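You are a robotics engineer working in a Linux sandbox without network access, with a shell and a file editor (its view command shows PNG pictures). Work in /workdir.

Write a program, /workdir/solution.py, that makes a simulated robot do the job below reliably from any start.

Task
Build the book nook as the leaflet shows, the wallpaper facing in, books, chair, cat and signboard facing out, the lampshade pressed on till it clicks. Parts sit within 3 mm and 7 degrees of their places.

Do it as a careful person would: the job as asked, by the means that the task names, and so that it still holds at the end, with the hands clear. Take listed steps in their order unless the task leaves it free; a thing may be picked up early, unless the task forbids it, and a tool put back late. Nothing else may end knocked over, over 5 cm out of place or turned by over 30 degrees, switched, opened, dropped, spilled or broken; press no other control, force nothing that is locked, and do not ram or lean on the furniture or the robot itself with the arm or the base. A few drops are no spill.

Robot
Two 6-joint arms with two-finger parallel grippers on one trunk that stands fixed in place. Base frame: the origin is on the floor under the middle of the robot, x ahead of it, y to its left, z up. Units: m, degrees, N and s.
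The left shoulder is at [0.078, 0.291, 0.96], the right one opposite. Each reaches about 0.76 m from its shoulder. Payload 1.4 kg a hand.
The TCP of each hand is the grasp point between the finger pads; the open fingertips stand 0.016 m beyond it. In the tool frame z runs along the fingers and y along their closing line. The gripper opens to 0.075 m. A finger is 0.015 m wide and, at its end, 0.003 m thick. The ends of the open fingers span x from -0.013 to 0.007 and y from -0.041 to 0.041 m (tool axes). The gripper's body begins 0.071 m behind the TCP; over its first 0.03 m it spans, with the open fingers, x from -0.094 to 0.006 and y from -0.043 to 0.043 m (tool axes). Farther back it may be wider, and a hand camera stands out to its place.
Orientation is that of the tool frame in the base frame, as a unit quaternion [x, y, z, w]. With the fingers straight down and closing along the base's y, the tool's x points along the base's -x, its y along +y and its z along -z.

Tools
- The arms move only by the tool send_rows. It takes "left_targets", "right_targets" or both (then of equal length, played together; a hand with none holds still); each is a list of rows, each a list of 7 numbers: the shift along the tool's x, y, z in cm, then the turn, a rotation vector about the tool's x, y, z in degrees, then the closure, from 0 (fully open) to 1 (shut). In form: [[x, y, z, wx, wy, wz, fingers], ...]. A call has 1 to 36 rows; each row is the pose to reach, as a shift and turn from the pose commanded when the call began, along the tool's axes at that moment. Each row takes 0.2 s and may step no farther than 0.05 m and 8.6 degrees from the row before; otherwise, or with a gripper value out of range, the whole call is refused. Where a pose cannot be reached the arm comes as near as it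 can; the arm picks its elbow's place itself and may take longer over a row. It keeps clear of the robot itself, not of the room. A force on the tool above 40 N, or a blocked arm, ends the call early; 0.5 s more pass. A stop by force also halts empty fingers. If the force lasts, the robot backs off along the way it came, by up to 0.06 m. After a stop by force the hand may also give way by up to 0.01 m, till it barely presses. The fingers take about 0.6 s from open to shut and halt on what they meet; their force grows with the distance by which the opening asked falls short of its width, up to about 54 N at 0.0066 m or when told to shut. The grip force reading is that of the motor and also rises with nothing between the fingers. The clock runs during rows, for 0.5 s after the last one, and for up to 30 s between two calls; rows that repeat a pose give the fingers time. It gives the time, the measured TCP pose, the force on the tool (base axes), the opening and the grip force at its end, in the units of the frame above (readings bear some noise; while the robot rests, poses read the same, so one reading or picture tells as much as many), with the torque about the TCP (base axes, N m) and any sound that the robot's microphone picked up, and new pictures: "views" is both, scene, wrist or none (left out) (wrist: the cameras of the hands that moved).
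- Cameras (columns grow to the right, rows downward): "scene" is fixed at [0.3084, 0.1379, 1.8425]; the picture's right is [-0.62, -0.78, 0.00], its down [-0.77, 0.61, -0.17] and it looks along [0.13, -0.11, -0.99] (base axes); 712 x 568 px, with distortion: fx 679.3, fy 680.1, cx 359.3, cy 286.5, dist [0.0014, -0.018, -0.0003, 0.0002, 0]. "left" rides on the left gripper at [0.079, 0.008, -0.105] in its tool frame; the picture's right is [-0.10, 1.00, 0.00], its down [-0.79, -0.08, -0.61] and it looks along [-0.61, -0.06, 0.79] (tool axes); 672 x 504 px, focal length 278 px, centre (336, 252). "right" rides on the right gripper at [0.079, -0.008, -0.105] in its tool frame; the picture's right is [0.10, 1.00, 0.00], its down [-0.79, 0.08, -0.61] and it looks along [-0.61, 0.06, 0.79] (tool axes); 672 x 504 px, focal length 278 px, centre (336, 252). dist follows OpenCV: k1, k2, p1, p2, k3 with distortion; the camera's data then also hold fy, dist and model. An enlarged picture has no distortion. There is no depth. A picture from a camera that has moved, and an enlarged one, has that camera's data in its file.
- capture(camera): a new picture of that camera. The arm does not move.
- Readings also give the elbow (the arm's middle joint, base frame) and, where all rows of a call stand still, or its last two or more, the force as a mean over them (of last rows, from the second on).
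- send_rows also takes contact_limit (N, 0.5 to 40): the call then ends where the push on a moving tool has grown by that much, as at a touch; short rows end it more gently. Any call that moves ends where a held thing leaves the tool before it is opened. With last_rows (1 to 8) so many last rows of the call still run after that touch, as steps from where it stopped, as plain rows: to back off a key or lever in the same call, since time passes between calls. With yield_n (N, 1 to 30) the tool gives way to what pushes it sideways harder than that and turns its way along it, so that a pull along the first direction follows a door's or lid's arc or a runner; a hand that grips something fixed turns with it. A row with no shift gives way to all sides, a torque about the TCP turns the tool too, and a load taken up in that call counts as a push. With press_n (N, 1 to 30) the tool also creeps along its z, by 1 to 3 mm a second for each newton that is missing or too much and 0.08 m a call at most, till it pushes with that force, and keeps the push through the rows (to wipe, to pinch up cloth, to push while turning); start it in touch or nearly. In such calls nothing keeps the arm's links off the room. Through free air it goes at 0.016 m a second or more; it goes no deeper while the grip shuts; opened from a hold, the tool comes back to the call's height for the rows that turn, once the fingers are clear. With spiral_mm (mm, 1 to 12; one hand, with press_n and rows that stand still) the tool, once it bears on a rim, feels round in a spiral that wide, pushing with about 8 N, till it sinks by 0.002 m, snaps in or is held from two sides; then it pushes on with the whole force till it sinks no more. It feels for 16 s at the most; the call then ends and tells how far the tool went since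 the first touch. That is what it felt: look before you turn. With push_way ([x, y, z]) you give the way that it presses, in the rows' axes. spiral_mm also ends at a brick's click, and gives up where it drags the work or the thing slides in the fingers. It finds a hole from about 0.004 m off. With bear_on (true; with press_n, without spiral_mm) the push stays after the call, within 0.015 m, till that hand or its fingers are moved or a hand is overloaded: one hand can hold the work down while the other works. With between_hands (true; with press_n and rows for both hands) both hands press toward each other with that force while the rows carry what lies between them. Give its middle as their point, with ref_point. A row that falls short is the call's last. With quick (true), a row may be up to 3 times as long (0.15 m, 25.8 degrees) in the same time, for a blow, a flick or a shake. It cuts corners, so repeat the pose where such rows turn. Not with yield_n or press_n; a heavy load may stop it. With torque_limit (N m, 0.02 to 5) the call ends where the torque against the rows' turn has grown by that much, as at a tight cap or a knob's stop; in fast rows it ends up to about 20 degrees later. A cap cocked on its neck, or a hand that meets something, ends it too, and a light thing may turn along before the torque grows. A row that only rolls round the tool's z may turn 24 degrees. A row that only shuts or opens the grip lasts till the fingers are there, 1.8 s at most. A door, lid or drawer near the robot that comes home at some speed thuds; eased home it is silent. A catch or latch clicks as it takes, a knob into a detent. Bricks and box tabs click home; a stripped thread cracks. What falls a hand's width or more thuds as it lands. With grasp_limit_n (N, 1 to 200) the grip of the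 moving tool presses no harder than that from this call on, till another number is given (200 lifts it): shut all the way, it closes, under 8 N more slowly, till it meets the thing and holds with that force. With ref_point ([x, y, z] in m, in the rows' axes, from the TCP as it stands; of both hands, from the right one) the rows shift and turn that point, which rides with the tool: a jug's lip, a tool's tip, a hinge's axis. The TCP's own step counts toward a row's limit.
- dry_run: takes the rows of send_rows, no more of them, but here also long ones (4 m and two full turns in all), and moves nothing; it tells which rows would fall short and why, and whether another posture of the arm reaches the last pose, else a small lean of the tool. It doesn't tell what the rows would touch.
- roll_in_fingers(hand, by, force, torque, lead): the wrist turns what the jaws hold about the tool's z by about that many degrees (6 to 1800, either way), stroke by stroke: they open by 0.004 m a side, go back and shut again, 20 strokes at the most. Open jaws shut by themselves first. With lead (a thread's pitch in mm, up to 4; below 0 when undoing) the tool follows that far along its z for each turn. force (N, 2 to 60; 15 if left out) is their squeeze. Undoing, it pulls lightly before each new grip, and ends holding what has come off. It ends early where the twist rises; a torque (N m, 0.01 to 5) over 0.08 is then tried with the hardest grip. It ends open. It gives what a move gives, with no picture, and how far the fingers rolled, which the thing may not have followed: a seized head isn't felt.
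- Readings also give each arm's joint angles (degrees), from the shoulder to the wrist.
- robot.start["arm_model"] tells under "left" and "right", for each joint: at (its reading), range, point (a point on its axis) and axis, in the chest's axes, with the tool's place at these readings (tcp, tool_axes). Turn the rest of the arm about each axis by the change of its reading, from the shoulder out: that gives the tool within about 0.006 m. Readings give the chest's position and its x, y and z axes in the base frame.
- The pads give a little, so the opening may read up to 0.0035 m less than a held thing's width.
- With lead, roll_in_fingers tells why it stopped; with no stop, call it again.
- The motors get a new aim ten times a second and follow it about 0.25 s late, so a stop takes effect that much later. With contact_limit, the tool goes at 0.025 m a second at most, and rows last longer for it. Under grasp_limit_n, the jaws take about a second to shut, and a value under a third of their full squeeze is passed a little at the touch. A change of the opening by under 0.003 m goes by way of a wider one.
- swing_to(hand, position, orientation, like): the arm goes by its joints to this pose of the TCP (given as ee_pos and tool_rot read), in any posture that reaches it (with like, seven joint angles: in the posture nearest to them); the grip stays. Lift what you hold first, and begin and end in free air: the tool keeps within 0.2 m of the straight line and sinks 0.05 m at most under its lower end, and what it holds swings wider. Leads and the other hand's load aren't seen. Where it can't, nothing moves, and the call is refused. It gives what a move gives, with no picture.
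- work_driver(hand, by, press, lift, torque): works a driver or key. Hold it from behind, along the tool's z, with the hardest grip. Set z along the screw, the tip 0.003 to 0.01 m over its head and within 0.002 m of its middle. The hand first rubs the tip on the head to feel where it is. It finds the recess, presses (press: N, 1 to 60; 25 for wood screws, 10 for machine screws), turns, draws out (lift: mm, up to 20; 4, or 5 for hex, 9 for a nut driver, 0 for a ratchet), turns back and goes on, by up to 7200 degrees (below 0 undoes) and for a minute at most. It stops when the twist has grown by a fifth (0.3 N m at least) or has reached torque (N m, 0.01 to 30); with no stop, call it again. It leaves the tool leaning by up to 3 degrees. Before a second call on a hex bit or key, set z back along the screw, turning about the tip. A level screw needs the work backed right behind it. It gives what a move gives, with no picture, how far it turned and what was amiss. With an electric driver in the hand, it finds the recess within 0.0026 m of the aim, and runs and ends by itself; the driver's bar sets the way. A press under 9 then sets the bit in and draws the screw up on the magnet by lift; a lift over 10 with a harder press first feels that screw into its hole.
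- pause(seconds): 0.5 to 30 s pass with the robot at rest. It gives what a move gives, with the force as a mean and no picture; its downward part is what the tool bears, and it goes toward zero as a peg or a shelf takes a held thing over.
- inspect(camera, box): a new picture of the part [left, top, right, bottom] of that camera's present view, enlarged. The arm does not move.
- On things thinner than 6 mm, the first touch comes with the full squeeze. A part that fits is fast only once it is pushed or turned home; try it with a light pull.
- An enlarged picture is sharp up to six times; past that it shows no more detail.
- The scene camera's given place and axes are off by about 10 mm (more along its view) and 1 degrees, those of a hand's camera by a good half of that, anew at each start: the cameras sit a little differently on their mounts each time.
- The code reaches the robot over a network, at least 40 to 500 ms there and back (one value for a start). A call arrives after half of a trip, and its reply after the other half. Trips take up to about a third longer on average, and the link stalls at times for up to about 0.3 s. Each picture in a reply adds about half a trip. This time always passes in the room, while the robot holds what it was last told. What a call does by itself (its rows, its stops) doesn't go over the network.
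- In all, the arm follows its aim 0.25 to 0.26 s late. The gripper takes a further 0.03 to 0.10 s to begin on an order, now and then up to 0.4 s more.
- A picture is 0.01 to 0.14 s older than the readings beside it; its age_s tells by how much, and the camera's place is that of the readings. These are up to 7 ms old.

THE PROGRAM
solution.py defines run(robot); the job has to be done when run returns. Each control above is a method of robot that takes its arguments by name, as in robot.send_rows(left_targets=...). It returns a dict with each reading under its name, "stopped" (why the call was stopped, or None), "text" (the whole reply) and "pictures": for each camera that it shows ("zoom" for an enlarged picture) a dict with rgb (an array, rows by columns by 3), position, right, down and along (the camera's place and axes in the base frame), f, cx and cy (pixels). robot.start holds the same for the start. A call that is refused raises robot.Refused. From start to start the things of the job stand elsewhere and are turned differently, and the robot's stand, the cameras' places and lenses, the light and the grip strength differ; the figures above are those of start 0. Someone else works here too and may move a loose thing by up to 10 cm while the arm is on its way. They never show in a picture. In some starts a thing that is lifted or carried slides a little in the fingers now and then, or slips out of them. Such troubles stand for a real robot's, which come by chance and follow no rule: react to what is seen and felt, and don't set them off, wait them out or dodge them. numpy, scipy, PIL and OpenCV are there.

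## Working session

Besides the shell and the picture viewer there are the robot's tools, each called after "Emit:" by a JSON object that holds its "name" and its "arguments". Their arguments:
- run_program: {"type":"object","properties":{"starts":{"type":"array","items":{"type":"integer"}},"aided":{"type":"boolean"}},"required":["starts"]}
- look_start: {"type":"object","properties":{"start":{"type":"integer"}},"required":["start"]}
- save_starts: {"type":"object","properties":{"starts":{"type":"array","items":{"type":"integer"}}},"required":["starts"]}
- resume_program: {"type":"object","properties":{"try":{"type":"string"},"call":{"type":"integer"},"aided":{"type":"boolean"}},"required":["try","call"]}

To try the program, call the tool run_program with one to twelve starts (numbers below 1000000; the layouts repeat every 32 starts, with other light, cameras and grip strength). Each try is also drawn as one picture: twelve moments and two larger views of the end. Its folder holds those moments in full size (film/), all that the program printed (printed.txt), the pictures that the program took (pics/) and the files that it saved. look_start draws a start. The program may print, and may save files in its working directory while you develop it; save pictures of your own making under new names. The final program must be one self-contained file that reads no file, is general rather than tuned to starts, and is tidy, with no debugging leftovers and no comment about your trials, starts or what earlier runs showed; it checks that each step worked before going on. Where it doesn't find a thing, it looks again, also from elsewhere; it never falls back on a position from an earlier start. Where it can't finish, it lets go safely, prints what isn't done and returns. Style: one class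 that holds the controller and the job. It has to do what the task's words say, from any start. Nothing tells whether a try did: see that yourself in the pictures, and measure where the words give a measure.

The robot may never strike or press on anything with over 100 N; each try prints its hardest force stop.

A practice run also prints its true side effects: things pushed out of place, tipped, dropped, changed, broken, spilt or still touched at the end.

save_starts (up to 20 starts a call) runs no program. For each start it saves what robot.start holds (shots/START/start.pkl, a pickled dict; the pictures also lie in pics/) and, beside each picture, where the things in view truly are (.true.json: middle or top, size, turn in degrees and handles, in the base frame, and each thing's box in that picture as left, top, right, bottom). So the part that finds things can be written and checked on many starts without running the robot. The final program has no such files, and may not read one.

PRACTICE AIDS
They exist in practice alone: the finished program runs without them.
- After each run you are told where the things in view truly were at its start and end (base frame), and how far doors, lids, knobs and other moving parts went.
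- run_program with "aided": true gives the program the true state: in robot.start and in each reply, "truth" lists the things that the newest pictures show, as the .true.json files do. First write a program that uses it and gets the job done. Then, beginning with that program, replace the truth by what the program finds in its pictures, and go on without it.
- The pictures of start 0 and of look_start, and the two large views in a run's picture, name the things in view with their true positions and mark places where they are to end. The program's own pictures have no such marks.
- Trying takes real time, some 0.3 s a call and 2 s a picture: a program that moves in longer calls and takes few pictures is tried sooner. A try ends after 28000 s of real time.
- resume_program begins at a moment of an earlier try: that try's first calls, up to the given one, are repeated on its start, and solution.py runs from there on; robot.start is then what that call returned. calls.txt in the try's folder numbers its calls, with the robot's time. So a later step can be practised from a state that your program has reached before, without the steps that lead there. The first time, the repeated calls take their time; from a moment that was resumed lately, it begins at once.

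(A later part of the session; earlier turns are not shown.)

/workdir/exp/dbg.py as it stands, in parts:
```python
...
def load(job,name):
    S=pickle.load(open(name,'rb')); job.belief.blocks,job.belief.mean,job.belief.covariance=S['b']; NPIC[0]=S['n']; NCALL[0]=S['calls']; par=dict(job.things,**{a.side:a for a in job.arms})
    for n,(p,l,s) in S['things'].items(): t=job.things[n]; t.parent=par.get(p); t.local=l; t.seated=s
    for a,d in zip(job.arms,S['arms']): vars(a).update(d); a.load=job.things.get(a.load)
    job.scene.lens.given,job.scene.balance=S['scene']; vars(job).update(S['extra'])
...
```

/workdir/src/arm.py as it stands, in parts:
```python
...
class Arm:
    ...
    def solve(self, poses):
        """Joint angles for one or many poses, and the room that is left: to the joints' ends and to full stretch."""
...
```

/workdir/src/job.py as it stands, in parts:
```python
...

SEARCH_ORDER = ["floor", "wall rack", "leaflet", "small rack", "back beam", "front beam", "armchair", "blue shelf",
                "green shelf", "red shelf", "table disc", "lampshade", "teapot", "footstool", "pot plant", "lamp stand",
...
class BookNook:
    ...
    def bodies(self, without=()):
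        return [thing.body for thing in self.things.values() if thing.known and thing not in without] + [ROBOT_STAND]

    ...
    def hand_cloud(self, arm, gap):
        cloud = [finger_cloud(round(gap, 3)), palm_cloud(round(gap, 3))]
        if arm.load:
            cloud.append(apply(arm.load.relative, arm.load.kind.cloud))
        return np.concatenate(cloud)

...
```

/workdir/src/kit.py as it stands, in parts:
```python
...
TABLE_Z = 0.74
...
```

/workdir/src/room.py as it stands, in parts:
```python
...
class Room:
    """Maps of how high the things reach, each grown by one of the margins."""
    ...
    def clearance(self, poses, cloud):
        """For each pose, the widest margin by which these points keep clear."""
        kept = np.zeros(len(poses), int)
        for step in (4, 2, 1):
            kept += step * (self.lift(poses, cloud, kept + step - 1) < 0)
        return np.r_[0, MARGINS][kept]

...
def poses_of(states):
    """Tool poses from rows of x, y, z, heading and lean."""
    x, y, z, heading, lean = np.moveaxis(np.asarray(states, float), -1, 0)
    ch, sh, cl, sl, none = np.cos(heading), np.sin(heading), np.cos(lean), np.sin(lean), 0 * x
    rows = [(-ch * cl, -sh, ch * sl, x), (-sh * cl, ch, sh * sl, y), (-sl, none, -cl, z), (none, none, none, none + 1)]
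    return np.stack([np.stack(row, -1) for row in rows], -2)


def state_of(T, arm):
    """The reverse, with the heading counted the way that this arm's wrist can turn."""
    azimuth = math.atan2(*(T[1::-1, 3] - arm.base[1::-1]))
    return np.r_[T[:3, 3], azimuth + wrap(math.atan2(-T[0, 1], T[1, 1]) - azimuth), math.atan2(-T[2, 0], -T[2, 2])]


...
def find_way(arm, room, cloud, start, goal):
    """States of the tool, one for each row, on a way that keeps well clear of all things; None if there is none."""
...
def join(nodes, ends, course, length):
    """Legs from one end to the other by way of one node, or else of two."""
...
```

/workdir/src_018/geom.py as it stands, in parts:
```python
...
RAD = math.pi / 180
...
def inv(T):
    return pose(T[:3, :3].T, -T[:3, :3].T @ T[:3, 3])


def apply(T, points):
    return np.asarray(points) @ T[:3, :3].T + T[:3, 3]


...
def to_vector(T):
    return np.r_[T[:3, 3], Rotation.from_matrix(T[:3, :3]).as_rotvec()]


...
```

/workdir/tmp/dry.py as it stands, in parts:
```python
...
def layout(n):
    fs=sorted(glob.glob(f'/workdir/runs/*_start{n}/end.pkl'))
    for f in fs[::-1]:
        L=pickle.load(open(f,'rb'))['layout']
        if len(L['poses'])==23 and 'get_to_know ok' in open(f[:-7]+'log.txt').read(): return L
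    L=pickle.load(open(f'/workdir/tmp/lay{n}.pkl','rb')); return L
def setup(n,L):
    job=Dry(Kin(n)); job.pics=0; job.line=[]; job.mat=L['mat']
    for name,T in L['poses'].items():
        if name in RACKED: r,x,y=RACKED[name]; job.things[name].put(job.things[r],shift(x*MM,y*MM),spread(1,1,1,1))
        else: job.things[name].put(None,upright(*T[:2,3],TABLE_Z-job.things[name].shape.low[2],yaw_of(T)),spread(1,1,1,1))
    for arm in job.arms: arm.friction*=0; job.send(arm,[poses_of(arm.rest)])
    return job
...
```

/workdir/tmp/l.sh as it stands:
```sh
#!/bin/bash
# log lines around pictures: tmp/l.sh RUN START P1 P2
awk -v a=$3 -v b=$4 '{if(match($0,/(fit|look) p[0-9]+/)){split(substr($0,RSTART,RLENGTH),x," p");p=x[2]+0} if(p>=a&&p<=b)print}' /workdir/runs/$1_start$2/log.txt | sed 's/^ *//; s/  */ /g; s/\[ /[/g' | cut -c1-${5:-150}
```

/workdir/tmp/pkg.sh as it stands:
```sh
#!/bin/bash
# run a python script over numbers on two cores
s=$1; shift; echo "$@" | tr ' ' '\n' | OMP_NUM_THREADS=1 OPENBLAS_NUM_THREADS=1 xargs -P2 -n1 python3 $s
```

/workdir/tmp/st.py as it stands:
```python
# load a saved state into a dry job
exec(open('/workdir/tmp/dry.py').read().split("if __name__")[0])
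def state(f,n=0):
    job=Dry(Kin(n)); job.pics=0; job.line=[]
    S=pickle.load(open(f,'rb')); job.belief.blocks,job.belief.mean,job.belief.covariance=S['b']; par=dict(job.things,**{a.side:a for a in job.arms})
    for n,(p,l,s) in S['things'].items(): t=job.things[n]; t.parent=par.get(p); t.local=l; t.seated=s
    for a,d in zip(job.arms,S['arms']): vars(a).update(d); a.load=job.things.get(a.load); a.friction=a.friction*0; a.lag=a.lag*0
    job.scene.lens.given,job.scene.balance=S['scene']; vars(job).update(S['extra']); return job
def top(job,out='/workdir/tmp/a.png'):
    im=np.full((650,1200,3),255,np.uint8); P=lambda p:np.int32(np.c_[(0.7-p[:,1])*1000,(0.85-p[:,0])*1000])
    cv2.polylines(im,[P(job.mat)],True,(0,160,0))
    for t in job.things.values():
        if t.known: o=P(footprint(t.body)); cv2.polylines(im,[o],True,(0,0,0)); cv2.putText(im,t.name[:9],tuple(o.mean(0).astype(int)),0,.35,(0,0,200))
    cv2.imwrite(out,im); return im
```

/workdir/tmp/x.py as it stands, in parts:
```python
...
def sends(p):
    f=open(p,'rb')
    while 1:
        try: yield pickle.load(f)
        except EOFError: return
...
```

```bash
cd /workdir; cat > tmp/q2.py <<'E'
import pickle,sys,numpy as np
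np.set_printoptions(precision=1,suppress=True,linewidth=200)
f=open(f'/workdir/runs/{sys.argv[1]}/sends.pkl','rb')
while 1:
    try: d=pickle.load(f)
    except EOFError: break
    if int(sys.argv[2])<=d['call']<=int(sys.argv[3]): print(d['call'],d['by'],len(d['aims']),'q',np.degrees(d['q']),'aim-q',np.degrees(d['aims'][-1]-d['q']),'F',d['F'])
E
python3 tmp/q2.py 026_start35 140 176; grep -n 'take\|mount' runs/026_start35/log.txt | cut -c1-150;  tmp/l.sh 026 35 66 71 170
```

```text
141 take 1 q [16.6 34.3 91.1 55.9 47.6 98.8] aim-q [ 0.1  0.5 -0.2  0.1 -0.3  0.4] F [-2.7, -1.7, 0.3]
142 go 6 q [16.4 32.5 87.9 60.7 47.5 98.6] aim-q [ 0.1 -1.  -0.6  0.6  0.1  0.2] F [0.1, 0.1, -2.6]
144 follow 14 q [-11.3  49.3  60.3  53.   46.8  73. ] aim-q [-0.3  0.5 -0.3 -0.5 -0.1 -0.4] F [-4.9, -0.5, -1.1]
146 go 5 q [-11.1  60.   42.1  65.8  47.6  73.3] aim-q [-0.1  1.8 -3.2  2.4  0.7 -0. ] F [-13.3, 0.9, -2.6]
148 go 5 q [-11.1  64.3  29.2  71.6  47.6  73. ] aim-q [-0.1  3.3 -4.1  6.1  0.9 -0.6] F [-10.8, 0.5, -1.8]
149 go 7 q [-11.   61.4  38.3  68.2  47.6  72.4] aim-q [ 0.2 -1.1  1.  -0.7  0.9 -0. ] F [9.2, -0.7, 0.6]
151 press 31 q [-12.   48.1  65.6  47.7  46.2  71.7] aim-q [ 0.   1.8  0.5  0.9 -2.1 -0. ] F [0.9, 0.4, 5.7]
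152 relax 2 q [-12.   48.   65.5  47.8  46.4  71.6] aim-q [ 0.   0.3 -0.5  0.4 -0.1  0.1] F [2.8, 1.3, 1.6]
154 go 5 q [-12.   47.7  60.7  53.1  46.4  71.9] aim-q [-0.1 -1.2  0.2 -0.6 -0.2 -0.4] F [-1.5, 0.9, -1.6]
155 go 7 q [-10.8  61.3  39.9  67.   48.1  73.2] aim-q [ 0.   1.4 -1.8  1.8  0.5  0.2] F [-13.1, 0.3, -2.8]
157 go 5 q [-11.1  65.6  26.7  73.3  48.2  73.3] aim-q [-0.4  3.5 -4.1  5.9  0.5 -0.4] F [-10.3, 1.8, -1.7]
158 go 7 q [-11.3  62.   38.5  67.7  48.1  72.7] aim-q [-0.2 -1.   0.3  0.1  0.1  0.1] F [11.3, -1.1, 1.4]
160 go 4 q [-11.   64.9  28.6  72.   47.9  73.4] aim-q [ 0.1  4.3 -5.9  7.4 -0.1 -0.2] F [-10.4, 0.4, -1.5]
161 go 7 q [-11.   62.4  37.7  68.4  48.2  73. ] aim-q [ 0.  -1.2  1.3 -0.5  0.2 -0.2] F [9.3, -1.0, 1.5]
163 press 30 q [-12.1  48.3  65.4  48.2  46.4  71.9] aim-q [ 0.   2.   0.8  0.7 -2.2  0.2] F [3.0, 0.1, 6.0]
164 relax 2 q [-12.   48.4  64.7  48.8  46.7  72. ] aim-q [-0.1  0.3  0.   0.1 -0.1 -0.2] F [-3.3, 0.3, 0.5]
166 go 5 q [-12.   47.8  60.2  54.   46.6  71.9] aim-q [-0.1 -0.6 -0.3 -0.1 -0.  -0.1] F [-9.4, 1.7, -3.1]
167 go 7 q [-11.   61.4  39.9  67.6  48.1  73.7] aim-q [ 0.1  2.  -2.7  2.3  0.6  0.1] F [-13.6, 0.8, -1.6]
169 go 5 q [-11.1  69.3  20.2  74.1  48.8  73.6] aim-q [-0.4  0.7  1.1  6.4  0.  -0.2] F [-15.0, 0.7, -2.7]
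170 go 9 q [-11.1  66.8  27.4  70.8  48.9  73.8] aim-q [-0.4 -5.4 11.2 -2.5 -1.1 -0.5] F [-3.1, 1.4, -2.1]
171 go 5 q [-11.   67.3  26.2  71.9  47.4  74.7] aim-q [ -0.1   4.  -10.9   8.5   1.6  -0.9] F [6.6, -0.5, 0.6]
172 go 5 q [-10.8  66.6  28.8  71.5  48.3  75. ] aim-q [ -0.3   4.5 -13.5   9.4  -0.9  -0.3] F [-7.3, 0.8, -2.9]
174 follow 35 q [ 8.  34.9 93.6  1.6  6.7  7.8] aim-q [ 0.2  0.6  0.2 -1.  -0.3 -0.4] F [-3.5, 0.2, 1.5]
176 press 5 q [ 8.1 36.3 95.1 -2.6  7.4  7.7] aim-q [-0.1  1.4  1.   0.7  0.1 -0.4] F [0.8, 0.2, 4.7]
93:> take left back beam lean 7.5 head 180 skew 0 [340.4  68.7 740.   91. ] t120 c51 cpu65
101:> take left railing lean 7.5 head 180 skew 0 [314.1 270.8 754.8 -90.5] t171 c67 cpu66
109:> mount railing gap 4.5 in hand [  -1.3   -0.3  -28.5  -11.    -0.3 -179.7] t183 c74 cpu68
133:> take left cat lean 7.5 head 180 skew 0 [313.2 199.7 754.7 -90.5] t219 c93 cpu72
140:> mount cat gap 4.3 in hand [  -1.5   -0.3  -33.3  -13.9   -0.4 -179.2] t230 c100 cpu73
157:> take left window wall lean 15 head 180 skew 0 [500.  330.2 754.7 -77.3] t253 c113 cpu76
169:> mount window wall gap 4.2 in hand [ -26.    -0.5 -112.1   23.2    0.4  178.4] t265 c120 cpu78
190:> take left picture wall lean 47 head 0 skew 0 [459.1 321.  754.7 -77.2] t295 c136 cpu82
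201:> mount picture wall gap 4.1 in hand [-75.7  -0.2 -81.9   0.   47.1  -0.6] t308 c143 cpu84
fit p66 l picture wall 0.85 n114 d [0.2 -0.9 -0.8 -0.2 -0.2 0.2] sd [1.3 1.5 1. 0.3 0.2 0.2] 0.1s
fit p66 l clock wall 0.90 n307 d [-0.42 0.34 0.1 0.16 0.04 0.11] sd [0.6 0.3 0.3 0.1 0.1 0.1] 0.1s
fit p66 l wall rack 0.91 n364 d [-0.01 -0.1 0.03 -0.05 -0.04 0.03] sd [0.34 0.2 0.24 0.09 0.1 0.1 ] 0.2s
fit p66 l picture wall 0.85 n114 d [0.09 -0.02 -0.1 -0.02 -0.02 0.01] sd [0.24 0.16 0.19 0.09 0.09 0.08] 0.1s
fit p67 l picture wall 0.89 n89 d [0.3 0.3 -1.1 0. 0. -0.1] sd [0.8 1.3 1. 0.2 0.1 0.1] 0.1s
fit p67 l clock wall 0.91 n229 d [-0.38 0.41 -0.19 0.1 -0.07 0.1 ] sd [0.6 0.3 0.3 0.1 0.1 0.1] 0.1s
fit p67 l wall rack 0.92 n344 d [0.08 -0.02 -0. 0. -0.06 0.02] sd [0.35 0.2 0.2 0.09 0.09 0.09] 0.1s
fit p67 l picture wall 0.88 n89 d [-0.01 -0.03 -0.04 -0. 0.04 -0. ] sd [0.23 0.15 0.17 0.08 0.08 0.08] 0.1s
fit p68 l picture wall 0.78 n106 d [0.4 -0.2 -0.4 0.2 0. -0.5] sd [0.8 1.1 0.8 0.9 1.2 0.9] 0.2s
fit p68 l picture wall 0.10 n101 d [0.2 2.6 -0.2 -2.3 -0.1 -3. ] sd [2.6 2.7 2.6 6.1 6.1 3.1] 0.2s
> mount picture wall gap 4.1 in hand [-75.7 -0.2 -81.9 0. 47.1 -0.6] t308 c143 cpu84
fit p69 l window wall 0.80 n361 d [0.4 3.3 0.4 0.3 0.1 -0.1] sd [1.5 1.2 1.1 0.2 0.3 0.2] 0.1s
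fit p69 l floor 0.90 n485 d [-0.03 0.45 -0.27 0.1 -0.12 -0.14] sd [0.43 0.41 0.29 0.11 0.13 0.15] 0.2s
fit p69 l picture wall 0.80 n87 d [0.1 -0.17 -0.02 -0.03 0.04 -0.05] sd [0.8 0.5 0.3 0.2 0.3 0.5] 0.1s
look p69 picture wall before [-3. 1.3 20.2 -0.7 -0.3 0.2] after [-4.8 2.6 20.6 -0.5 0. 0.3]
fit p70 l window wall 0.81 n347 d [-2.2 1. 2.8 0.2 0.2 0.1] sd [1.3 0.9 1.1 0.2 0.3 0.2] 0.1s
fit p70 l floor 0.84 n463 d [-0.36 0.06 0.08 0.05 -0.03 -0.07] sd [0.31 0.37 0.27 0.1 0.11 0.11] 0.2s
fit p70 l picture wall 0.79 n91 d [-0.03 -0.13 -0.09 -0. 0.01 -0.09] sd [0.7 0.5 0.2 0.2 0.3 0.4] 0.1s
fit p70 l picture wall 0.81 n89 d [1.1 -0.3 -0.5 0.1 0.7 -0.1] sd [2.6 2.5 2.5 6. 6. 3. ] 0.2s
look p70 picture wall before [-0.9 0.8 11.9 -5.7 0.3 -0.2] after [-2.5 -1.5 10. -6.3 0.6 -0.2]
fit p71 l window wall 0.78 n288 d [-1. -0.4 -0.5 -0. -0.2 0.3] sd [1.3 0.9 1.1 0.1 0.2 0.2] 0.1s
fit p71 l window wall 0.79 n290 d [-0.8 -0.5 -0.5 -0.1 -0.3 0.3] sd [1.3 1. 1.1 2.5 0.3 0.5] 0.2s
fit p71 l floor 0.86 n472 d [-0.29 0.13 0.07 -0.01 -0.05 -0.08] sd [0.31 0.41 0.26 0.1 0.1 0.11] 0.2s
fit p71 l picture wall 0.81 n90 d [0.02 0.02 -0.03 0.04 0. 0.01] sd [0.5 0.4 0.2 0.2 0.3 0.3] 0.1s
look p71 picture wall before [-1.4 1.4 16.5 -6.3 0.4 0.4] after [-1.5 0.3 15.7 -6.5 0.5 0.4]
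```

```bash
cd /workdir; for s in 38 43; do echo == $s; grep -A900 'take left clock wall' runs/026_start$s/log.txt | grep -v ' fit ' | awk '/take.*window/{f=1} f' | sed 's/^ *//; s/  */ /g; s/\[ /[/g' | cut -c1-150; done
```

```text
== 38
> take left window wall lean 30 head 0 skew 0 [590.2 411.9 754.8 -21.9] t363 c160 cpu88
> mount window wall gap 4.1 in hand [-54.2 -0.2 -104. -0.3 30.3 0.3] t379 c168 cpu90
look p78 window wall before [0.3 17.2 24.9 -0.5 0.4 0.2] after [-1.1 18. 24.8 -0.5 0.5 0.4]
look p79 window wall before [-0.7 -0.4 13.3 -6.4 0.2 0.1] after [-0.3 0.3 13.3 -6.4 0.1 0. ]
look p80 window wall before [0.8 -0.1 0. 0.3 0. -0.3] after [-1. 0.1 0.1 0.3 0.1 -0.1]
> let_go t398 c175 cpu92
APPROVE p81 window wall True [-0.18 -0.08 -0.03 -0.14 -0.04 -0.1 ]
> take left picture wall lean 22.5 head 0 skew 0 [574.5 373.9 754.7 -22. ] t403 c178 cpu93
> mount picture wall gap 4.3 in hand [-37.9 0.1 -108.3 -0.1 22.3 0.4] t417 c185 cpu95
look p85 picture wall before [-1.8 14.7 25.5 -0.1 -4.9 -0.3] after [-2.5 14. 26.4 -0.1 -4.9 -0.3]
look p86 picture wall before [-0.1 -0.5 12.4 -6.2 -0.7 0.4] after [-0.2 -0.5 13.1 -6.3 -0.5 0.4]
look p87 picture wall before [0.3 2.7 -0.5 0.5 -0.1 -0.2] after [0.2 0.5 -0.6 0.3 -0.1 0.1]
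> let_go t436 c192 cpu97
APPROVE p88 picture wall True [-0.5 0.1 -0.1 -0.2 -0. -0.1]
> slide wall rack [574.7 374.2 754.6 -22. ] [567. 369.7 754.9 -72.8] t441 c195 cpu99
> take left clock wall lean 22.5 head 0 skew 0 [559.2 335.4 754.6 -21.9] t441 c195 cpu99
> let_go t468 c212 cpu103
> slide wall rack [561.3 368.6 754.9 -72.3] [555. 381.7 754.9 -86.8] t473 c215 cpu104
> take left clock wall lean 22.5 head 0 skew 26 [521.7 355.7 755. -72.2] t473 c215 cpu104
> let_go t497 c230 cpu109
!! TROUBLE the wall rack is not where it was t502 c233 p102
> review t506 c234 cpu110
recognise wall rack 1.1 [557.6 383.2 755. -86.1]
recognise wall rack 0.704 [554.2 433.5 755. -86.1]
> explore [] t516 c239 cpu118
> take left clock wall lean 7.5 head 180 skew 0 [515.5 380. 754.9 -85.9] t516 c239 cpu118
> mount clock wall gap 4.1 in hand [-12.8 0.2 -115.7 -11.8 -0.1 -179. ] t540 c247 cpu120
look p109 clock wall before [0.5 15.7 24. -0.1 -2.9 0.1] after [-0.4 17.9 24.1 -0. -2.7 0.1]
look p110 clock wall before [3.1 0. 12.7 -6.1 -0.9 0. ] after [2.3 -0.7 11.4 -6.3 -1. 0.3]
look p111 clock wall before [1.7 -1.6 13.5 -6.6 -1. -0.1] after [1. -1.1 13.1 -6.6 -0.9 0. ]
look p112 clock wall before [1.6 0.3 -0.2 0. -0.2 -0. ] after [0.35 -0.13 -0.38 -0.02 0.07 0.15]
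> let_go t567 c257 cpu125
APPROVE p113 clock wall True [-0.04 0.15 -0.07 0.06 0.25 -0.05]
> take left back beam lean 30 head 180 skew 0 [580. 580.6 740.2 -150. ] t573 c260 cpu126
> mount back beam gap 22.8 in hand [-3.8 0.1 -17.8 -46.2 -0. -173.1] t588 c267 cpu127
look p117 back beam before [0. -4. 23.2 -1. 0.9 0.1] after [-1.1 -3.9 23.1 -0.8 1. 0.3]
look p118 back beam before [1.7 1.7 17.2 -0.7 3.1 0.1] after [1. 1.5 17.6 -0.7 3.3 0. ]
look p119 back beam before [2.3 1.7 15.2 -1. 3.5 -0.1] after [1.9 1.2 14.9 -1.1 3.5 -0.1]
look p120 back beam before [0.7 -0.7 0.5 0.2 -0.1 -0.2] after [-1.2 -0.1 1.1 0.3 0.1 -0. ]
> let_go t618 c278 cpu134
APPROVE p121 back beam True [-0.08 -0.16 0.05 0.1 -0.22 -0.15]
> take left front beam lean 22.5 head 180 skew 0 [459.4 668.9 740.2 -150. ] t624 c281 cpu136
> mount front beam gap 22.7 in hand [-1.3 0.1 -18.8 35.1 -0.3 176.5] t639 c288 cpu137
look p125 front beam before [-0. 1.7 26. 0.7 1. -0. ] after [-0.9 1. 25.5 0.9 1.1 0. ]
look p126 front beam before [1.6 -1.3 14.9 -1.1 3.3 -0.2] after [1.1 -1.6 15.2 -0.9 3.4 -0.3]
look p127 front beam before [2.2 -0.4 17.3 -0.9 3.4 -0.3] after [2.1 -0.9 17. -0.9 3.5 -0.4]
look p128 front beam before [2.2 0.8 8. 0.7 -0.5 0.1] after [2. 0.8 8.5 0.8 0.3 0.3]
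look p129 front beam before [2.3 -0.7 16.5 -1.4 3.5 -0.2] after [1.3 -0.9 16.3 -1.3 3.8 -0.4]
look p130 front beam before [0.7 1.3 8.3 0.9 -0.3 0.4] after [1.2 1.1 8.5 1. 0.4 0.4]
look p131 front beam before [1.7 -0.4 16.3 -1.1 3.3 -0. ] after [0.5 -0.9 16. -1.1 3.6 -0.3]
look p132 front beam before [2.1 0.1 18.3 -0.9 3. 0. ] after [2.3 -1.1 17.4 -1. 2.9 -0.2]
look p133 front beam before [-0.5 -0.3 0.3 -0. 0.1 0. ] after [-2.2 -0. 0.6 -0. 0.2 0.1]
> let_go t717 c316 cpu153
APPROVE p134 front beam True [-0.9 0. -0. 0.2 0. 0.3]
> take left signboard lean 0 head 180 skew 0 [435.9 508.5 754.1 -88.9] t722 c319 cpu155
!! TROUBLE the signboard has moved t732 c321 p135
> review t735 c322 cpu155
> explore [] t740 c324 cpu157
> take left signboard lean 7.5 head 180 skew 0 [423.7 504.6 754.1 -95.6] t740 c324 cpu157
> mount signboard gap 4.2 in hand [-0.9 0.2 -25.7 -10.5 0.3 -179.2] t756 c332 cpu159
look p140 signboard before [0.2 1.1 25.8 0.1 1.3 -0.1] after [-0.5 1.4 26. 0.3 1.7 -0.1]
look p141 signboard before [-1.2 1. 14. 5.1 0.5 0. ] after [-1.6 0.4 13.6 5. 0.5 -0.1]
look p142 signboard before [-2.6 -2.5 -0.4 -0.5 0.5 -0.1] after [-1.4 -0.1 -1.1 -0.8 0.9 -0.1]
> let_go t776 c339 cpu164
APPROVE p143 signboard True [0.4 -0.31 -0.02 -0.03 0.1 -0.41]
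END t789 c343 p143 cpu165 []
== 43
> take left window wall lean 30 head 0 skew 0 [577.1 357.8 755. -52.6] t324 c162 cpu80
> mount window wall gap 4.2 in hand [-51.1 -0.2 -102.1 0.1 30. -0.1] t336 c169 cpu83
look p78 window wall before [0.7 17.2 26.5 -0.3 0.9 0.2] after [1.1 18.2 26.8 -0.1 0.8 0.4]
look p79 window wall before [0.2 0.5 13. -6.5 0.2 0. ] after [0.8 1.4 13.3 -6.3 0.2 0.1]
look p80 window wall before [-1.8 -0.7 12.5 -6.6 0.2 0.2] after [-0.7 -0.7 11.6 -6.6 0.2 0.2]
look p81 window wall before [-0.6 0.3 0.1 0.1 0. 0.3] after [-0.49 0.17 0.22 0.05 0.1 -0. ]
> let_go t362 c180 cpu86
APPROVE p82 window wall True [0.02 0.02 0.01 -0.05 -0.18 0.04]
> take left picture wall lean 15 head 0 skew 0 [543.9 331.9 754.7 -52.6] t367 c183 cpu87
> mount picture wall gap 4.1 in hand [-24.5 -0.3 -112.7 -0. 14.8 0.1] t380 c191 cpu88
look p86 picture wall before [0.2 11.5 24.7 0.1 4.3 -0. ] after [0.3 11.1 25. -0.2 4.1 0. ]
look p87 picture wall before [-0.8 -0.2 13.1 -5.9 1. 0.3] after [-1. -0.2 12.5 -5.9 1.1 0.3]
look p88 picture wall before [-0.7 1.5 -0.3 0.3 -0.1 -0.1] after [-0.22 0.37 -0.03 0.09 -0.22 -0.07]
> let_go t399 c198 cpu91
APPROVE p89 picture wall True [-0.18 0.17 -0.07 -0.17 -0.24 -0.23]
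> slide wall rack [544. 332.1 754.7 -52.6] [541.5 305.1 755.1 -95.5] t403 c201 cpu93
> take left clock wall lean 7.5 head 0 skew 0 [510.2 306.9 754.4 -52.3] t403 c201 cpu93
> let_go t433 c222 cpu97
> take left clock wall lean 15 head 180 skew 0 [486.7 312.2 754.7 -94.1] t438 c225 cpu98
> mount clock wall gap 4.2 in hand [-26.3 -0.7 -111.8 -23.7 -0.5 -178.3] t454 c233 cpu100
look p101 clock wall before [4. 16. 23.3 0. -3.2 -0. ] after [5.8 17.9 22.6 -0.1 -3.5 -0.2]
look p102 clock wall before [0.9 0.3 12.2 -6.1 -0.8 -0. ] after [0.5 -0.5 11.7 -6.2 -0.8 0.2]
look p103 clock wall before [-0. 0.6 1. 0.1 0. -0. ] after [0.5 0.1 -0.1 -0.1 -0.1 -0.1]
> let_go t475 c240 cpu105
APPROVE p104 clock wall True [-0.18 0.15 -0.04 -0.01 0.27 -0.02]
> take left back beam lean 15 head 180 skew 0 [459.5 611. 740.1 -149.9] t480 c243 cpu106
> mount back beam gap 22.9 in hand [-6.6 -0.2 -20.2 24.9 -0.9 178.2] t496 c251 cpu108
look p108 back beam before [-0.1 3.4 26.5 0.8 1.1 0.4] after [-0.1 3.6 26.3 1. 1.2 0.2]
look p109 back beam before [1.2 0.8 16.6 -0.3 3.2 -0.1] after [1.9 0. 16.5 0.1 3. 0. ]
look p110 back beam before [3.2 0.9 6.4 0.4 -1.3 -0. ] after [0.1 0.6 7. 0.7 -2.3 0.2]
look p111 back beam before [1.5 0.2 18.1 -0.1 3.2 -0.1] after [4.3 0.8 18.5 0.4 3. -0.2]
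look p112 back beam before [2.1 -0.2 18. -0.3 3.1 0.1] after [3.2 0.1 17.6 -0. 3.2 0.1]
look p113 back beam before [-0.5 1.3 0.7 0. -0.1 0.1] after [-0.3 1.4 0.8 0.3 -0.2 0.1]
> let_go t548 c269 cpu124
APPROVE p114 back beam True [0.3 0.7 0. 0.1 -0.7 0.1]
> take left front beam lean 15 head 180 skew 0 [552. 487.4 740. -150.5] t555 c272 cpu126
> mount front beam gap 22.9 in hand [0.2 -0.3 -18. -23. -0.2 -178.5] t571 c280 cpu127
look p118 front beam before [1.1 2. 25.6 0.1 2. -0.1] after [1.4 1.7 24.8 0.4 2. -0.3]
look p119 front beam before [1.3 -1.9 15.7 -1.3 3.8 -0.1] after [2.1 -2. 15.6 -1. 3.8 -0.1]
look p120 front beam before [2. -0.4 19.1 -1. 3.5 0.1] after [2.2 -0.9 18.2 -0.7 3.5 0.2]
look p121 front beam before [1.4 0.2 8.2 0.7 -0.5 -0.2] after [1.5 1.4 8.6 0.9 -0. 0. ]
look p122 front beam before [1.6 -0.2 15.3 -0.9 3.3 -0.1] after [2.2 0.1 15.7 -0.5 3.4 -0.2]
look p123 front beam before [-0.4 1.1 4.2 0.4 -0.2 -0.1] after [1.3 1.4 4.4 0.7 1.7 -0.2]
look p124 front beam before [2.2 0.2 16.7 -1. 3.6 0.2] after [2.4 0.6 16.6 -0.5 4.8 0.1]
look p125 front beam before [1.6 -1. 0.3 -0.1 -0.5 -0.1] after [-0.3 0.5 0.7 0.1 -0.1 -0.1]
> let_go t639 c305 cpu145
APPROVE p126 front beam True [0.1 0.28 0.03 0.09 -0.23 -0.21]
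> take left signboard lean 0 head 0 skew 0 [393.3 448.5 754.4 -89.3] t644 c308 cpu146
> mount signboard gap 4.2 in hand [1.1 0. -24. 0.3 0. 0.3] t656 c315 cpu147
look p130 signboard before [2.2 -1.2 25.4 0.4 2.4 0.1] after [4. -1.1 24.7 0.6 2.2 0.1]
look p131 signboard before [1. 2.1 15. 5.5 0.5 0. ] after [1.7 2.4 14.5 5.5 0.5 0.1]
look p132 signboard before [0.7 2.4 15.2 5.4 0.5 0.2] after [1.5 2.6 14.6 5.4 0.5 0.1]
look p133 signboard before [-0.6 2. 14.5 5.5 0.4 0.3] after [0.4 2.3 13.9 5.5 0.4 0.1]
look p134 signboard before [1.2 -2.6 0.6 -0.6 -0.3 -0. ] after [1.2 -0.1 -0.1 -0.7 -0.7 -0.2]
> let_go t685 c328 cpu157
APPROVE p135 signboard True [0.6 -0.3 0. -0. 0.1 -0.2]
END t701 c333 p135 cpu159 []
```

```bash
cd /workdir; cat > tmp/q3.py <<'E'
exec(open('/workdir/tmp/st.py').read())
import sys
for s in sys.argv[1].split(','):
    f=open(f'/workdir/runs/026_start{s}/fits.pkl','rb'); fl=None; out=[]
    while 1:
        try: d=pickle.load(f)
        except EOFError: break
        if d['name']=='floor': fl=d['pose']
        if d['name']=='window wall' and not d['held'] and fl is not None and math.dist(d['pose'][:3,3],fl[:3,3])<0.07:
            out.append(f"p{d['n']}:{to_vector(inv(fl)@d['pose'])[3]/RAD:.1f}")
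    print(s,' '.join(out))
E
tmp/pkg.sh tmp/q3.py 33,35,38,43
```

```text
33 p83:-0.0 p83:-0.0 p87:-0.1 p88:-0.1 p89:-0.1 p90:-0.1 p107:-0.1 p108:-0.1 p109:-0.1 p110:-0.1 p111:-0.1 p112:-0.1 p113:-0.1 p114:-0.1 p115:-0.1 p116:-0.1 p117:-0.1 p118:-0.1 p119:-0.1 p120:-0.1 p121:-0.1 p122:-0.1 p123:-0.1 p124:-0.1 p125:-0.1 p126:-0.1 p127:-0.1 p128:-0.1 p129:-0.1 p130:-0.1 p131:-0.1 p132:-0.1 p133:-0.1 p134:-0.1 p135:-0.1 p136:-4.4 p137:-4.4 p138:-4.5 p139:-4.4
35 p65:-0.1 p65:-0.1 p69:0.1 p70:-0.0 p71:-0.0 p72:0.0 p73:-0.0 p74:0.2 p75:0.1 p76:0.2 p77:0.2
38 p81:-0.1 p81:-0.1 p85:-0.0 p86:0.0 p87:-0.0 p88:-0.1 p109:-0.2 p110:-0.1 p111:-0.1 p112:-0.1 p113:-0.1 p117:-0.1 p118:-0.1 p119:-0.1 p120:-0.1 p121:-3.7 p125:-3.9 p126:-3.9 p127:-3.9 p128:-3.9 p129:-3.9 p130:-3.9 p131:-3.9 p132:-3.8 p133:-3.8 p134:-3.8 p140:-3.8 p141:-3.9 p142:-3.9 p143:-3.9
43 p82:-0.0 p82:-0.0 p86:-0.1 p87:-0.2 p88:-0.2 p89:-0.2 p101:-0.1 p102:-0.1 p103:-0.1 p104:-0.1 p109:-0.1 p110:-0.1 p111:-0.1 p112:-0.1 p113:-0.1 p114:-0.1 p118:-0.1 p119:-0.1 p120:-0.0 p121:-0.0 p122:0.0 p123:0.0 p124:0.0 p125:0.0 p126:0.1 p130:0.1 p131:0.1 p132:0.1 p133:0.1 p134:0.1 p135:0.1
```

```bash
cd /workdir; cat tmp/dry.py; cat tmp/why.py; ls tmp/*.pkl 2>/dev/null | head -30
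```

```text
# kinematic dry run of the plan with perfect sight
exec(open('/workdir/tmp/new.py').read())
class Kin:
    class Refused(Exception): pass
    def __init__(s,n): s.start=pickle.load(open(f'/workdir/shots/{n if os.path.exists(f"/workdir/shots/{n}") else 0}/start.pkl','rb')); s.t=0
Arm.bend=lambda *a:np.zeros(6); Arm.learn_lag=lambda *a:None
class Dry(BookNook):
    def send(s,arm,aims,closure=None):
        arm.closure=arm.closure if closure is None else closure
        arm.aim=aims[-1]; arm.angles=arm.solve(arm.aim)[0]; arm.snapped=arm.load is not None and arm.load.name=='lampshade' and abs(arm.load.pose[2,3]-.817)<.002; s.robot.t+=.2*len(aims)+.7
        arm.gap=max(OPEN*(1-arm.closure),getattr(arm,'width',0) if arm.closure==1 else 0)
    def picture(s,*a,**k): s.pics+=1
    def outline(s,*a): pass
    def see(s,*a,**k): return True
    def take(s,arm,thing,k):
        g=thing.kind.grips[k]; arm.width=g.width; c=s.hold_costs(thing,thing.pose,s.bodies([thing]))[s.arms.index(arm),k]
        s.line.append(f'{thing.name[:8]} {arm.side[0]} l{LEANS[k%len(LEANS)]:.0f} c{c:.1f}'+(f' sk{g.skew}' if g.skew else '')); super().take(arm,thing,k)
    def square_up(s,arm,thing,grip):
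        g=SimpleNamespace(**dict(vars(grip),skew=0)); super().square_up(arm,thing,g)
    def mount(s,arm,part):
        at=s.seat(part)@part.kind.turns; at=at[s.easiest(arm,at)]; tool=at@inv(part.relative)
        s.line[-1]+=f'+{reach_costs(arm,at[None],inv(part.relative),part.kind.way_in)[0]:.1f}+{room_costs(arm,tool[None],np.array([arm.gap+.008]),s.bodies([part]))[0][0]:.1f}'; super().mount(arm,part)
    def set_down(s,arm,spots,c): s.line[-1]+=f' STOW{spots[0,:2,3]}'; super().set_down(arm,spots,c)
    def slide(s,b,h,goal): a=b.pose; super().slide(b,h,goal); s.line[-1]+=f' SLIDE{a[:2,3]}{yaw_of(a)/RAD:.0f}>{goal[:2,3]}{yaw_of(goal)/RAD:.0f} d{drag_costs(a,[goal])[0]:.1f}'
def layout(n):
    fs=sorted(glob.glob(f'/workdir/runs/*_start{n}/end.pkl'))
    for f in fs[::-1]:
        L=pickle.load(open(f,'rb'))['layout']
        if len(L['poses'])==23 and 'get_to_know ok' in open(f[:-7]+'log.txt').read(): return L
    L=pickle.load(open(f'/workdir/tmp/lay{n}.pkl','rb')); return L
def setup(n,L):
    job=Dry(Kin(n)); job.pics=0; job.line=[]; job.mat=L['mat']
    for name,T in L['poses'].items():
        if name in RACKED: r,x,y=RACKED[name]; job.things[name].put(job.things[r],shift(x*MM,y*MM),spread(1,1,1,1))
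        else: job.things[name].put(None,upright(*T[:2,3],TABLE_Z-job.things[name].shape.low[2],yaw_of(T)),spread(1,1,1,1))
    for arm in job.arms: arm.friction*=0; job.send(arm,[poses_of(arm.rest)])
    return job
def dry(n,L):
    job=setup(n,L); t0=time.time()
    try:
        for _ in range(60):
            if all(p.seated for p in job.parts): break
            job.step()
        r='ok'
    except Trouble as e: r='FAIL '+str(e)
    return job,f'{n} {r} sim {job.robot.t:.0f}s pics {job.pics} cpu {time.time()-t0:.0f}s'
if __name__=='__main__':
    for n in map(int,sys.argv[1:]):
        job,r=dry(n,layout(n)); print(r,'\n   ',' | '.join(l for l in job.line if os.environ.get('ALL') or any(w in l for w in('SLIDE','STOW','window','picture','clock','bea','front'))),flush=True)
src=open('/workdir/tmp/dry.py').read(); exec(src[:src.index("if __name__")])
n=int(sys.argv[1]); job,r=dry(n,layout(n)); print(r)
w=next(p for p in job.parts if not p.seated); k=w.kind
print('rack',job.rack.pose[:2,3],yaw_of(job.rack.pose)/RAD,w.name,w.pose[:2,3],yaw_of(w.pose)/RAD,'floor',job.floor.pose[:2,3],yaw_of(job.floor.pose)/RAD,'mat xmin',job.mat[:,0].min())
t=job.hold_costs(w,w.pose,job.bodies([w])); p=job.hold_costs(w,job.seat(w),job.bodies([w]),False)
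tr=np.array([reach_costs(a,w.pose,k.holds) for a in job.arms]); pr=np.array([reach_costs(a,job.seat(w),k.holds,k.way_in) for a in job.arms])
print(' '*22,LEANS)
f=lambda v:' '.join('   .' if x==np.inf else f'{x:4.1f}' for x in v)
for s in(0,1):
  for i in range(0,len(k.holds),len(LEANS)):
    sl=slice(i,i+len(LEANS))
    if k.grips[i].skew==0 and np.isfinite(tr[s]).any():
        for nm,T in(('reach take',tr),('take',t),('reach put',pr),('put',p)):
            if np.isfinite(T[s,sl]).any(): print(s,f'{k.grips[i].point[0]*1e3:3.0f} {k.grips[i].heading:3d} {nm:11s}',f(T[s,sl]))
tmp/V.pkl
tmp/bench_018_start32.pkl
tmp/bench_018_start33.pkl
tmp/bench_018_start36.pkl
tmp/bench_018_start38.pkl
tmp/bench_018_start41.pkl
tmp/bench_018_start43.pkl
tmp/bench_025_start33.pkl
tmp/bench_025_start43.pkl
tmp/cal.pkl
tmp/lay32.pkl
tmp/lay33.pkl
tmp/lay34.pkl
tmp/lay35.pkl
tmp/lay36.pkl
tmp/lay37.pkl
tmp/lay38.pkl
tmp/lay39.pkl
tmp/lay40.pkl
tmp/lay41.pkl
tmp/lay42.pkl
tmp/lay43.pkl
```

```bash
cd /workdir; cat > tmp/tops.py <<'E'
exec(open('/workdir/tmp/st.py').read())
ims=[]
for n in range(32,44):
    L=layout(n); job=setup(n,L); im=top(job)[80:620,100:1150].copy()
    for nm in('floor','wall rack','small rack'):
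        if job.things[nm].known:
            T=job.things[nm].pose; a=T[:3,3]; b=apply(T,(0,-.05,0)); P=lambda p:(int((0.7-p[1])*1000-100),int((0.85-p[0])*1000-80)); cv2.arrowedLine(im,P(a),P(b),(255,0,0),2)
    cv2.putText(im,f'{n} {[t.name for t in job.things.values() if not t.known]}',(5,25),0,.8,(0,0,0),2); ims.append(cv2.resize(im,None,fx=.6,fy=.6,interpolation=cv2.INTER_AREA))
cv2.imwrite('/workdir/tmp/a.png',np.vstack([np.hstack(ims[i:i+3]) for i in range(0,12,3)]))
E
python3 tmp/tops.py
```

```text
(no output)
```

View /workdir/tmp/a.png

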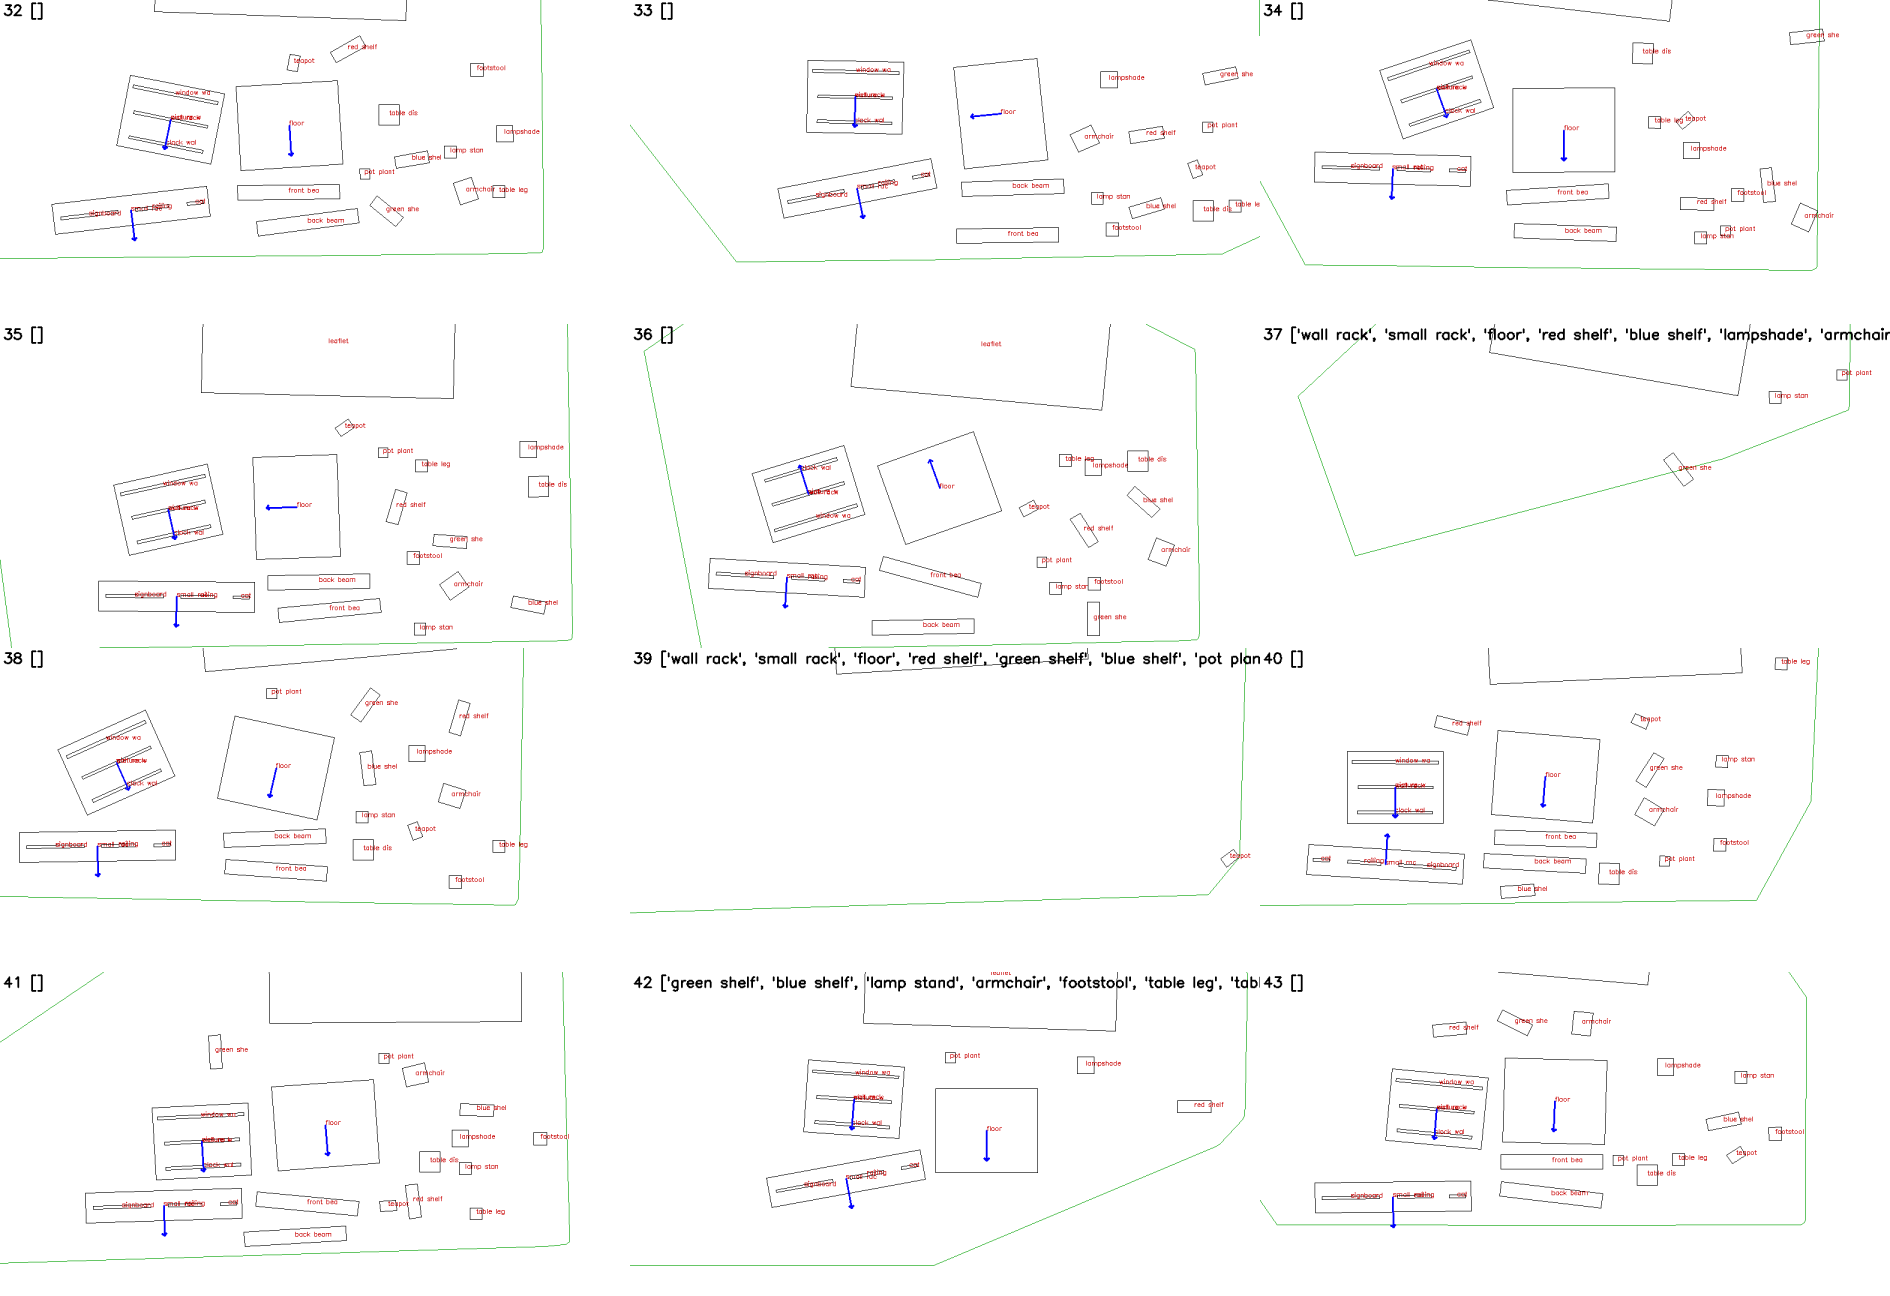

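```bash
cd /workdir; cat src/geom.py; cat tmp/ed.py; cat tmp/new.py; cp -r src src_026
```

```text
import functools
import itertools
import math
from types import SimpleNamespace

import cv2
import numpy as np
from scipy.spatial import ConvexHull
from scipy.spatial.transform import Rotation

RAD = math.pi / 180
MM = 0.001
UP = np.array([0.0, 0.0, 1.0])


def pose(rotation=None, position=(0, 0, 0)):
    T = np.eye(4)
    if rotation is not None:
        T[:3, :3] = rotation
    T[:3, 3] = position
    return T


def shift(x=0.0, y=0.0, z=0.0):
    return pose(None, (x, y, z))


def turn(axis, angle):
    c, s = math.cos(angle), math.sin(angle)
    i, j = (axis + 1) % 3, (axis + 2) % 3
    T = np.eye(4)
    T[i, i], T[i, j], T[j, i], T[j, j] = c, -s, s, c
    return T


def upright(x, y, z, yaw):
    return shift(x, y, z) @ turn(2, yaw)


def inv(T):
    return pose(T[:3, :3].T, -T[:3, :3].T @ T[:3, 3])


def apply(T, points):
    return np.asarray(points) @ T[:3, :3].T + T[:3, 3]


def from_vector(v):
    """Pose from a shift and a rotation vector."""
    return pose(cv2.Rodrigues(np.array(v[3:6], float))[0], v[:3])


def from_vectors(vectors):
    poses = np.tile(np.eye(4), (len(vectors), 1, 1))
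    poses[:, :3, 3] = vectors[:, :3]
    if vectors.shape[1] > 3:
        poses[:, :3, :3] = Rotation.from_rotvec(vectors[:, 3:]).as_matrix()
    return poses


def to_vector(T):
    return np.r_[T[:3, 3], Rotation.from_matrix(T[:3, :3]).as_rotvec()]


def blend(A, B, s):
    return A @ from_vector(s * to_vector(inv(A) @ B))


def yaw_of(T):
    return math.atan2(T[1, 0], T[0, 0])


def tilt_of(T):
    return math.acos(min(1.0, T[2, 2]))


def wrap(angle):
    return (angle + math.pi) % (2 * math.pi) - math.pi


def is_off(A, B, millimetres, degrees):
    """Whether two poses differ by more than this, seen from above."""
    return math.dist(A[:2, 3], B[:2, 3]) > millimetres * MM or abs(yaw_of(inv(A) @ B)) > degrees * RAD


def unit(v):
    return v / np.maximum(np.linalg.norm(v, axis=-1, keepdims=True), 1e-12)


def tool_pose(position, heading, lean):
    """Fingers down and leaning toward the heading; the closing line stays level."""
    return shift(*position) @ turn(2, heading) @ turn(1, math.pi - lean)
def sub(path,a,b,cnt=1):
    path='/workdir/'+path; s=open(path).read(); assert s.count(a)>=1,(path,a); open(path,'w').write(s.replace(a,b) if cnt==0 else s.replace(a,b,cnt))
def between(path,a,b,new):
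    path='/workdir/'+path; s=open(path).read(); i=s.index(a); j=s.index(b,i) if b else len(s); open(path,'w').write(s[:i]+new+s[j:])
J,A,R,K,Y,V,B='src/job.py','src/arm.py','src/room.py','src/kit.py','src/eyes.py','src/vision.py','src/belief.py'
import sys,pickle,time,glob,json,os
for f in ['geom','vision','kit','belief','arm','room','eyes','job']: exec(compile(open(f'/workdir/src/{f}.py').read(),f'/workdir/src/{f}.py','exec'))
sys.path.insert(0,'/workdir/tmp'); from mont import mont
np.set_printoptions(precision=2,suppress=True,linewidth=170)
class Fake:
    def __init__(s,n): s.start=pickle.load(open(f'/workdir/shots/{n}/start.pkl','rb'))
class Scene:
    """offline robot with scene zooms from tiles"""
    def __init__(s,n,run='012'):
        s.D=D=pickle.load(open(f'/workdir/runs/{run}_start{n}/D.pkl','rb')); s.start=D['start']; s.truth=D['start']['truth']; s.calls=0
        W=D['whole']; h,w=W['rgb'].shape[:2]; s.big=np.zeros((4*h,4*w,3),np.uint8); base=View(W)
        for b,p,_ in D['tiles']:
            v=View(p); xs,ys=np.meshgrid(np.arange(4*b[0],4*b[2]),np.arange(4*b[1],4*b[3]))
            px=v.project(base.eye+base.rays(np.stack([(xs+.5)/4-.5,(ys+.5)/4-.5],-1))).astype(np.float32)
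            s.big[ys,xs]=cv2.remap(p['rgb'],px[...,0],px[...,1],cv2.INTER_LINEAR,borderMode=cv2.BORDER_REPLICATE)
    def inspect(s,camera,box):
        s.calls+=1; W=dict(s.D['whole']); h,w=W['rgb'].shape[:2]; k=w/(box[2]-box[0])
        if k>1.01:
            M=np.array([[4/k,0,4*box[0]+2/k-.5],[0,4/k,4*box[1]+2/k-.5]]); src=s.big if k>3 else cv2.GaussianBlur(s.big,(0,0),1.6/k)
            W.update(rgb=cv2.warpAffine(src,M,(w,h),flags=cv2.INTER_CUBIC|cv2.WARP_INVERSE_MAP,borderMode=cv2.BORDER_REPLICATE),f=W['f']*k,cx=(W['cx']-box[0])*k,cy=(W['cy']-box[1])*k)
        return {'pictures':{'zoom':W}}
```

```bash
cd /workdir; cat > tmp/q4.py <<'E'
exec(open('/workdir/tmp/st.py').read())
job=state('/workdir/runs/026_start33/last.pkl'); arm=job.arms[0]
s=state_of(arm.pose,arm); print(s[:3],s[3:]/RAD, np.degrees(arm.angles))
cloud=job.hand_cloud(arm,arm.gap); room=Room(job.bodies([arm.load]),TABLE_Z)
print('own',room.clearance(poses_of(s[None]),cloud),room.clearance(poses_of(arm.rest[None]),cloud))
for dz in (-.06,-.03,0,.03,.06,.09,.12):
    print(dz,[ (lambda q,j,st:f'{j[0]/RAD:.0f}/{st[0]*1e3:.0f}')(*arm.solve(poses_of([np.r_[s[:2],s[2]+dz,s[3],l*RAD]]))) for l in (47,40,30,20,10,0)])
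t=time.time(); print(find_way(arm,room,cloud,s,arm.rest) is None,time.time()-t)
E
python3 tmp/q4.py
```

```text
[ 0.43 -0.1   0.93] [ 4.96 41.82] [-55.26  51.23  46.08  56.06 -35.66 -49.89]
own [0.] [0.01]
-0.06 ['49/58', '43/41', '27/16', '7/-9', '2/-34', '-3/-59']
-0.03 ['47/49', '36/32', '19/7', '4/-19', '-1/-43', '-6/-68']
0 ['40/39', '29/21', '6/-5', '1/-30', '-4/-54', '-9/-78']
0.03 ['33/27', '20/8', '3/-17', '-2/-42', '-7/-66', '-12/-89']
0.06 ['24/13', '6/-6', '1/-31', '-5/-56', '-9/-79', '-14/-102']
0.09 ['8/-2', '3/-21', '-2/-46', '-7/-71', '-12/-94', '-17/-115']
0.12 ['5/-18', '1/-37', '-5/-63', '-10/-87', '-14/-109', '-19/-130']
True 1.9222760200500488
```

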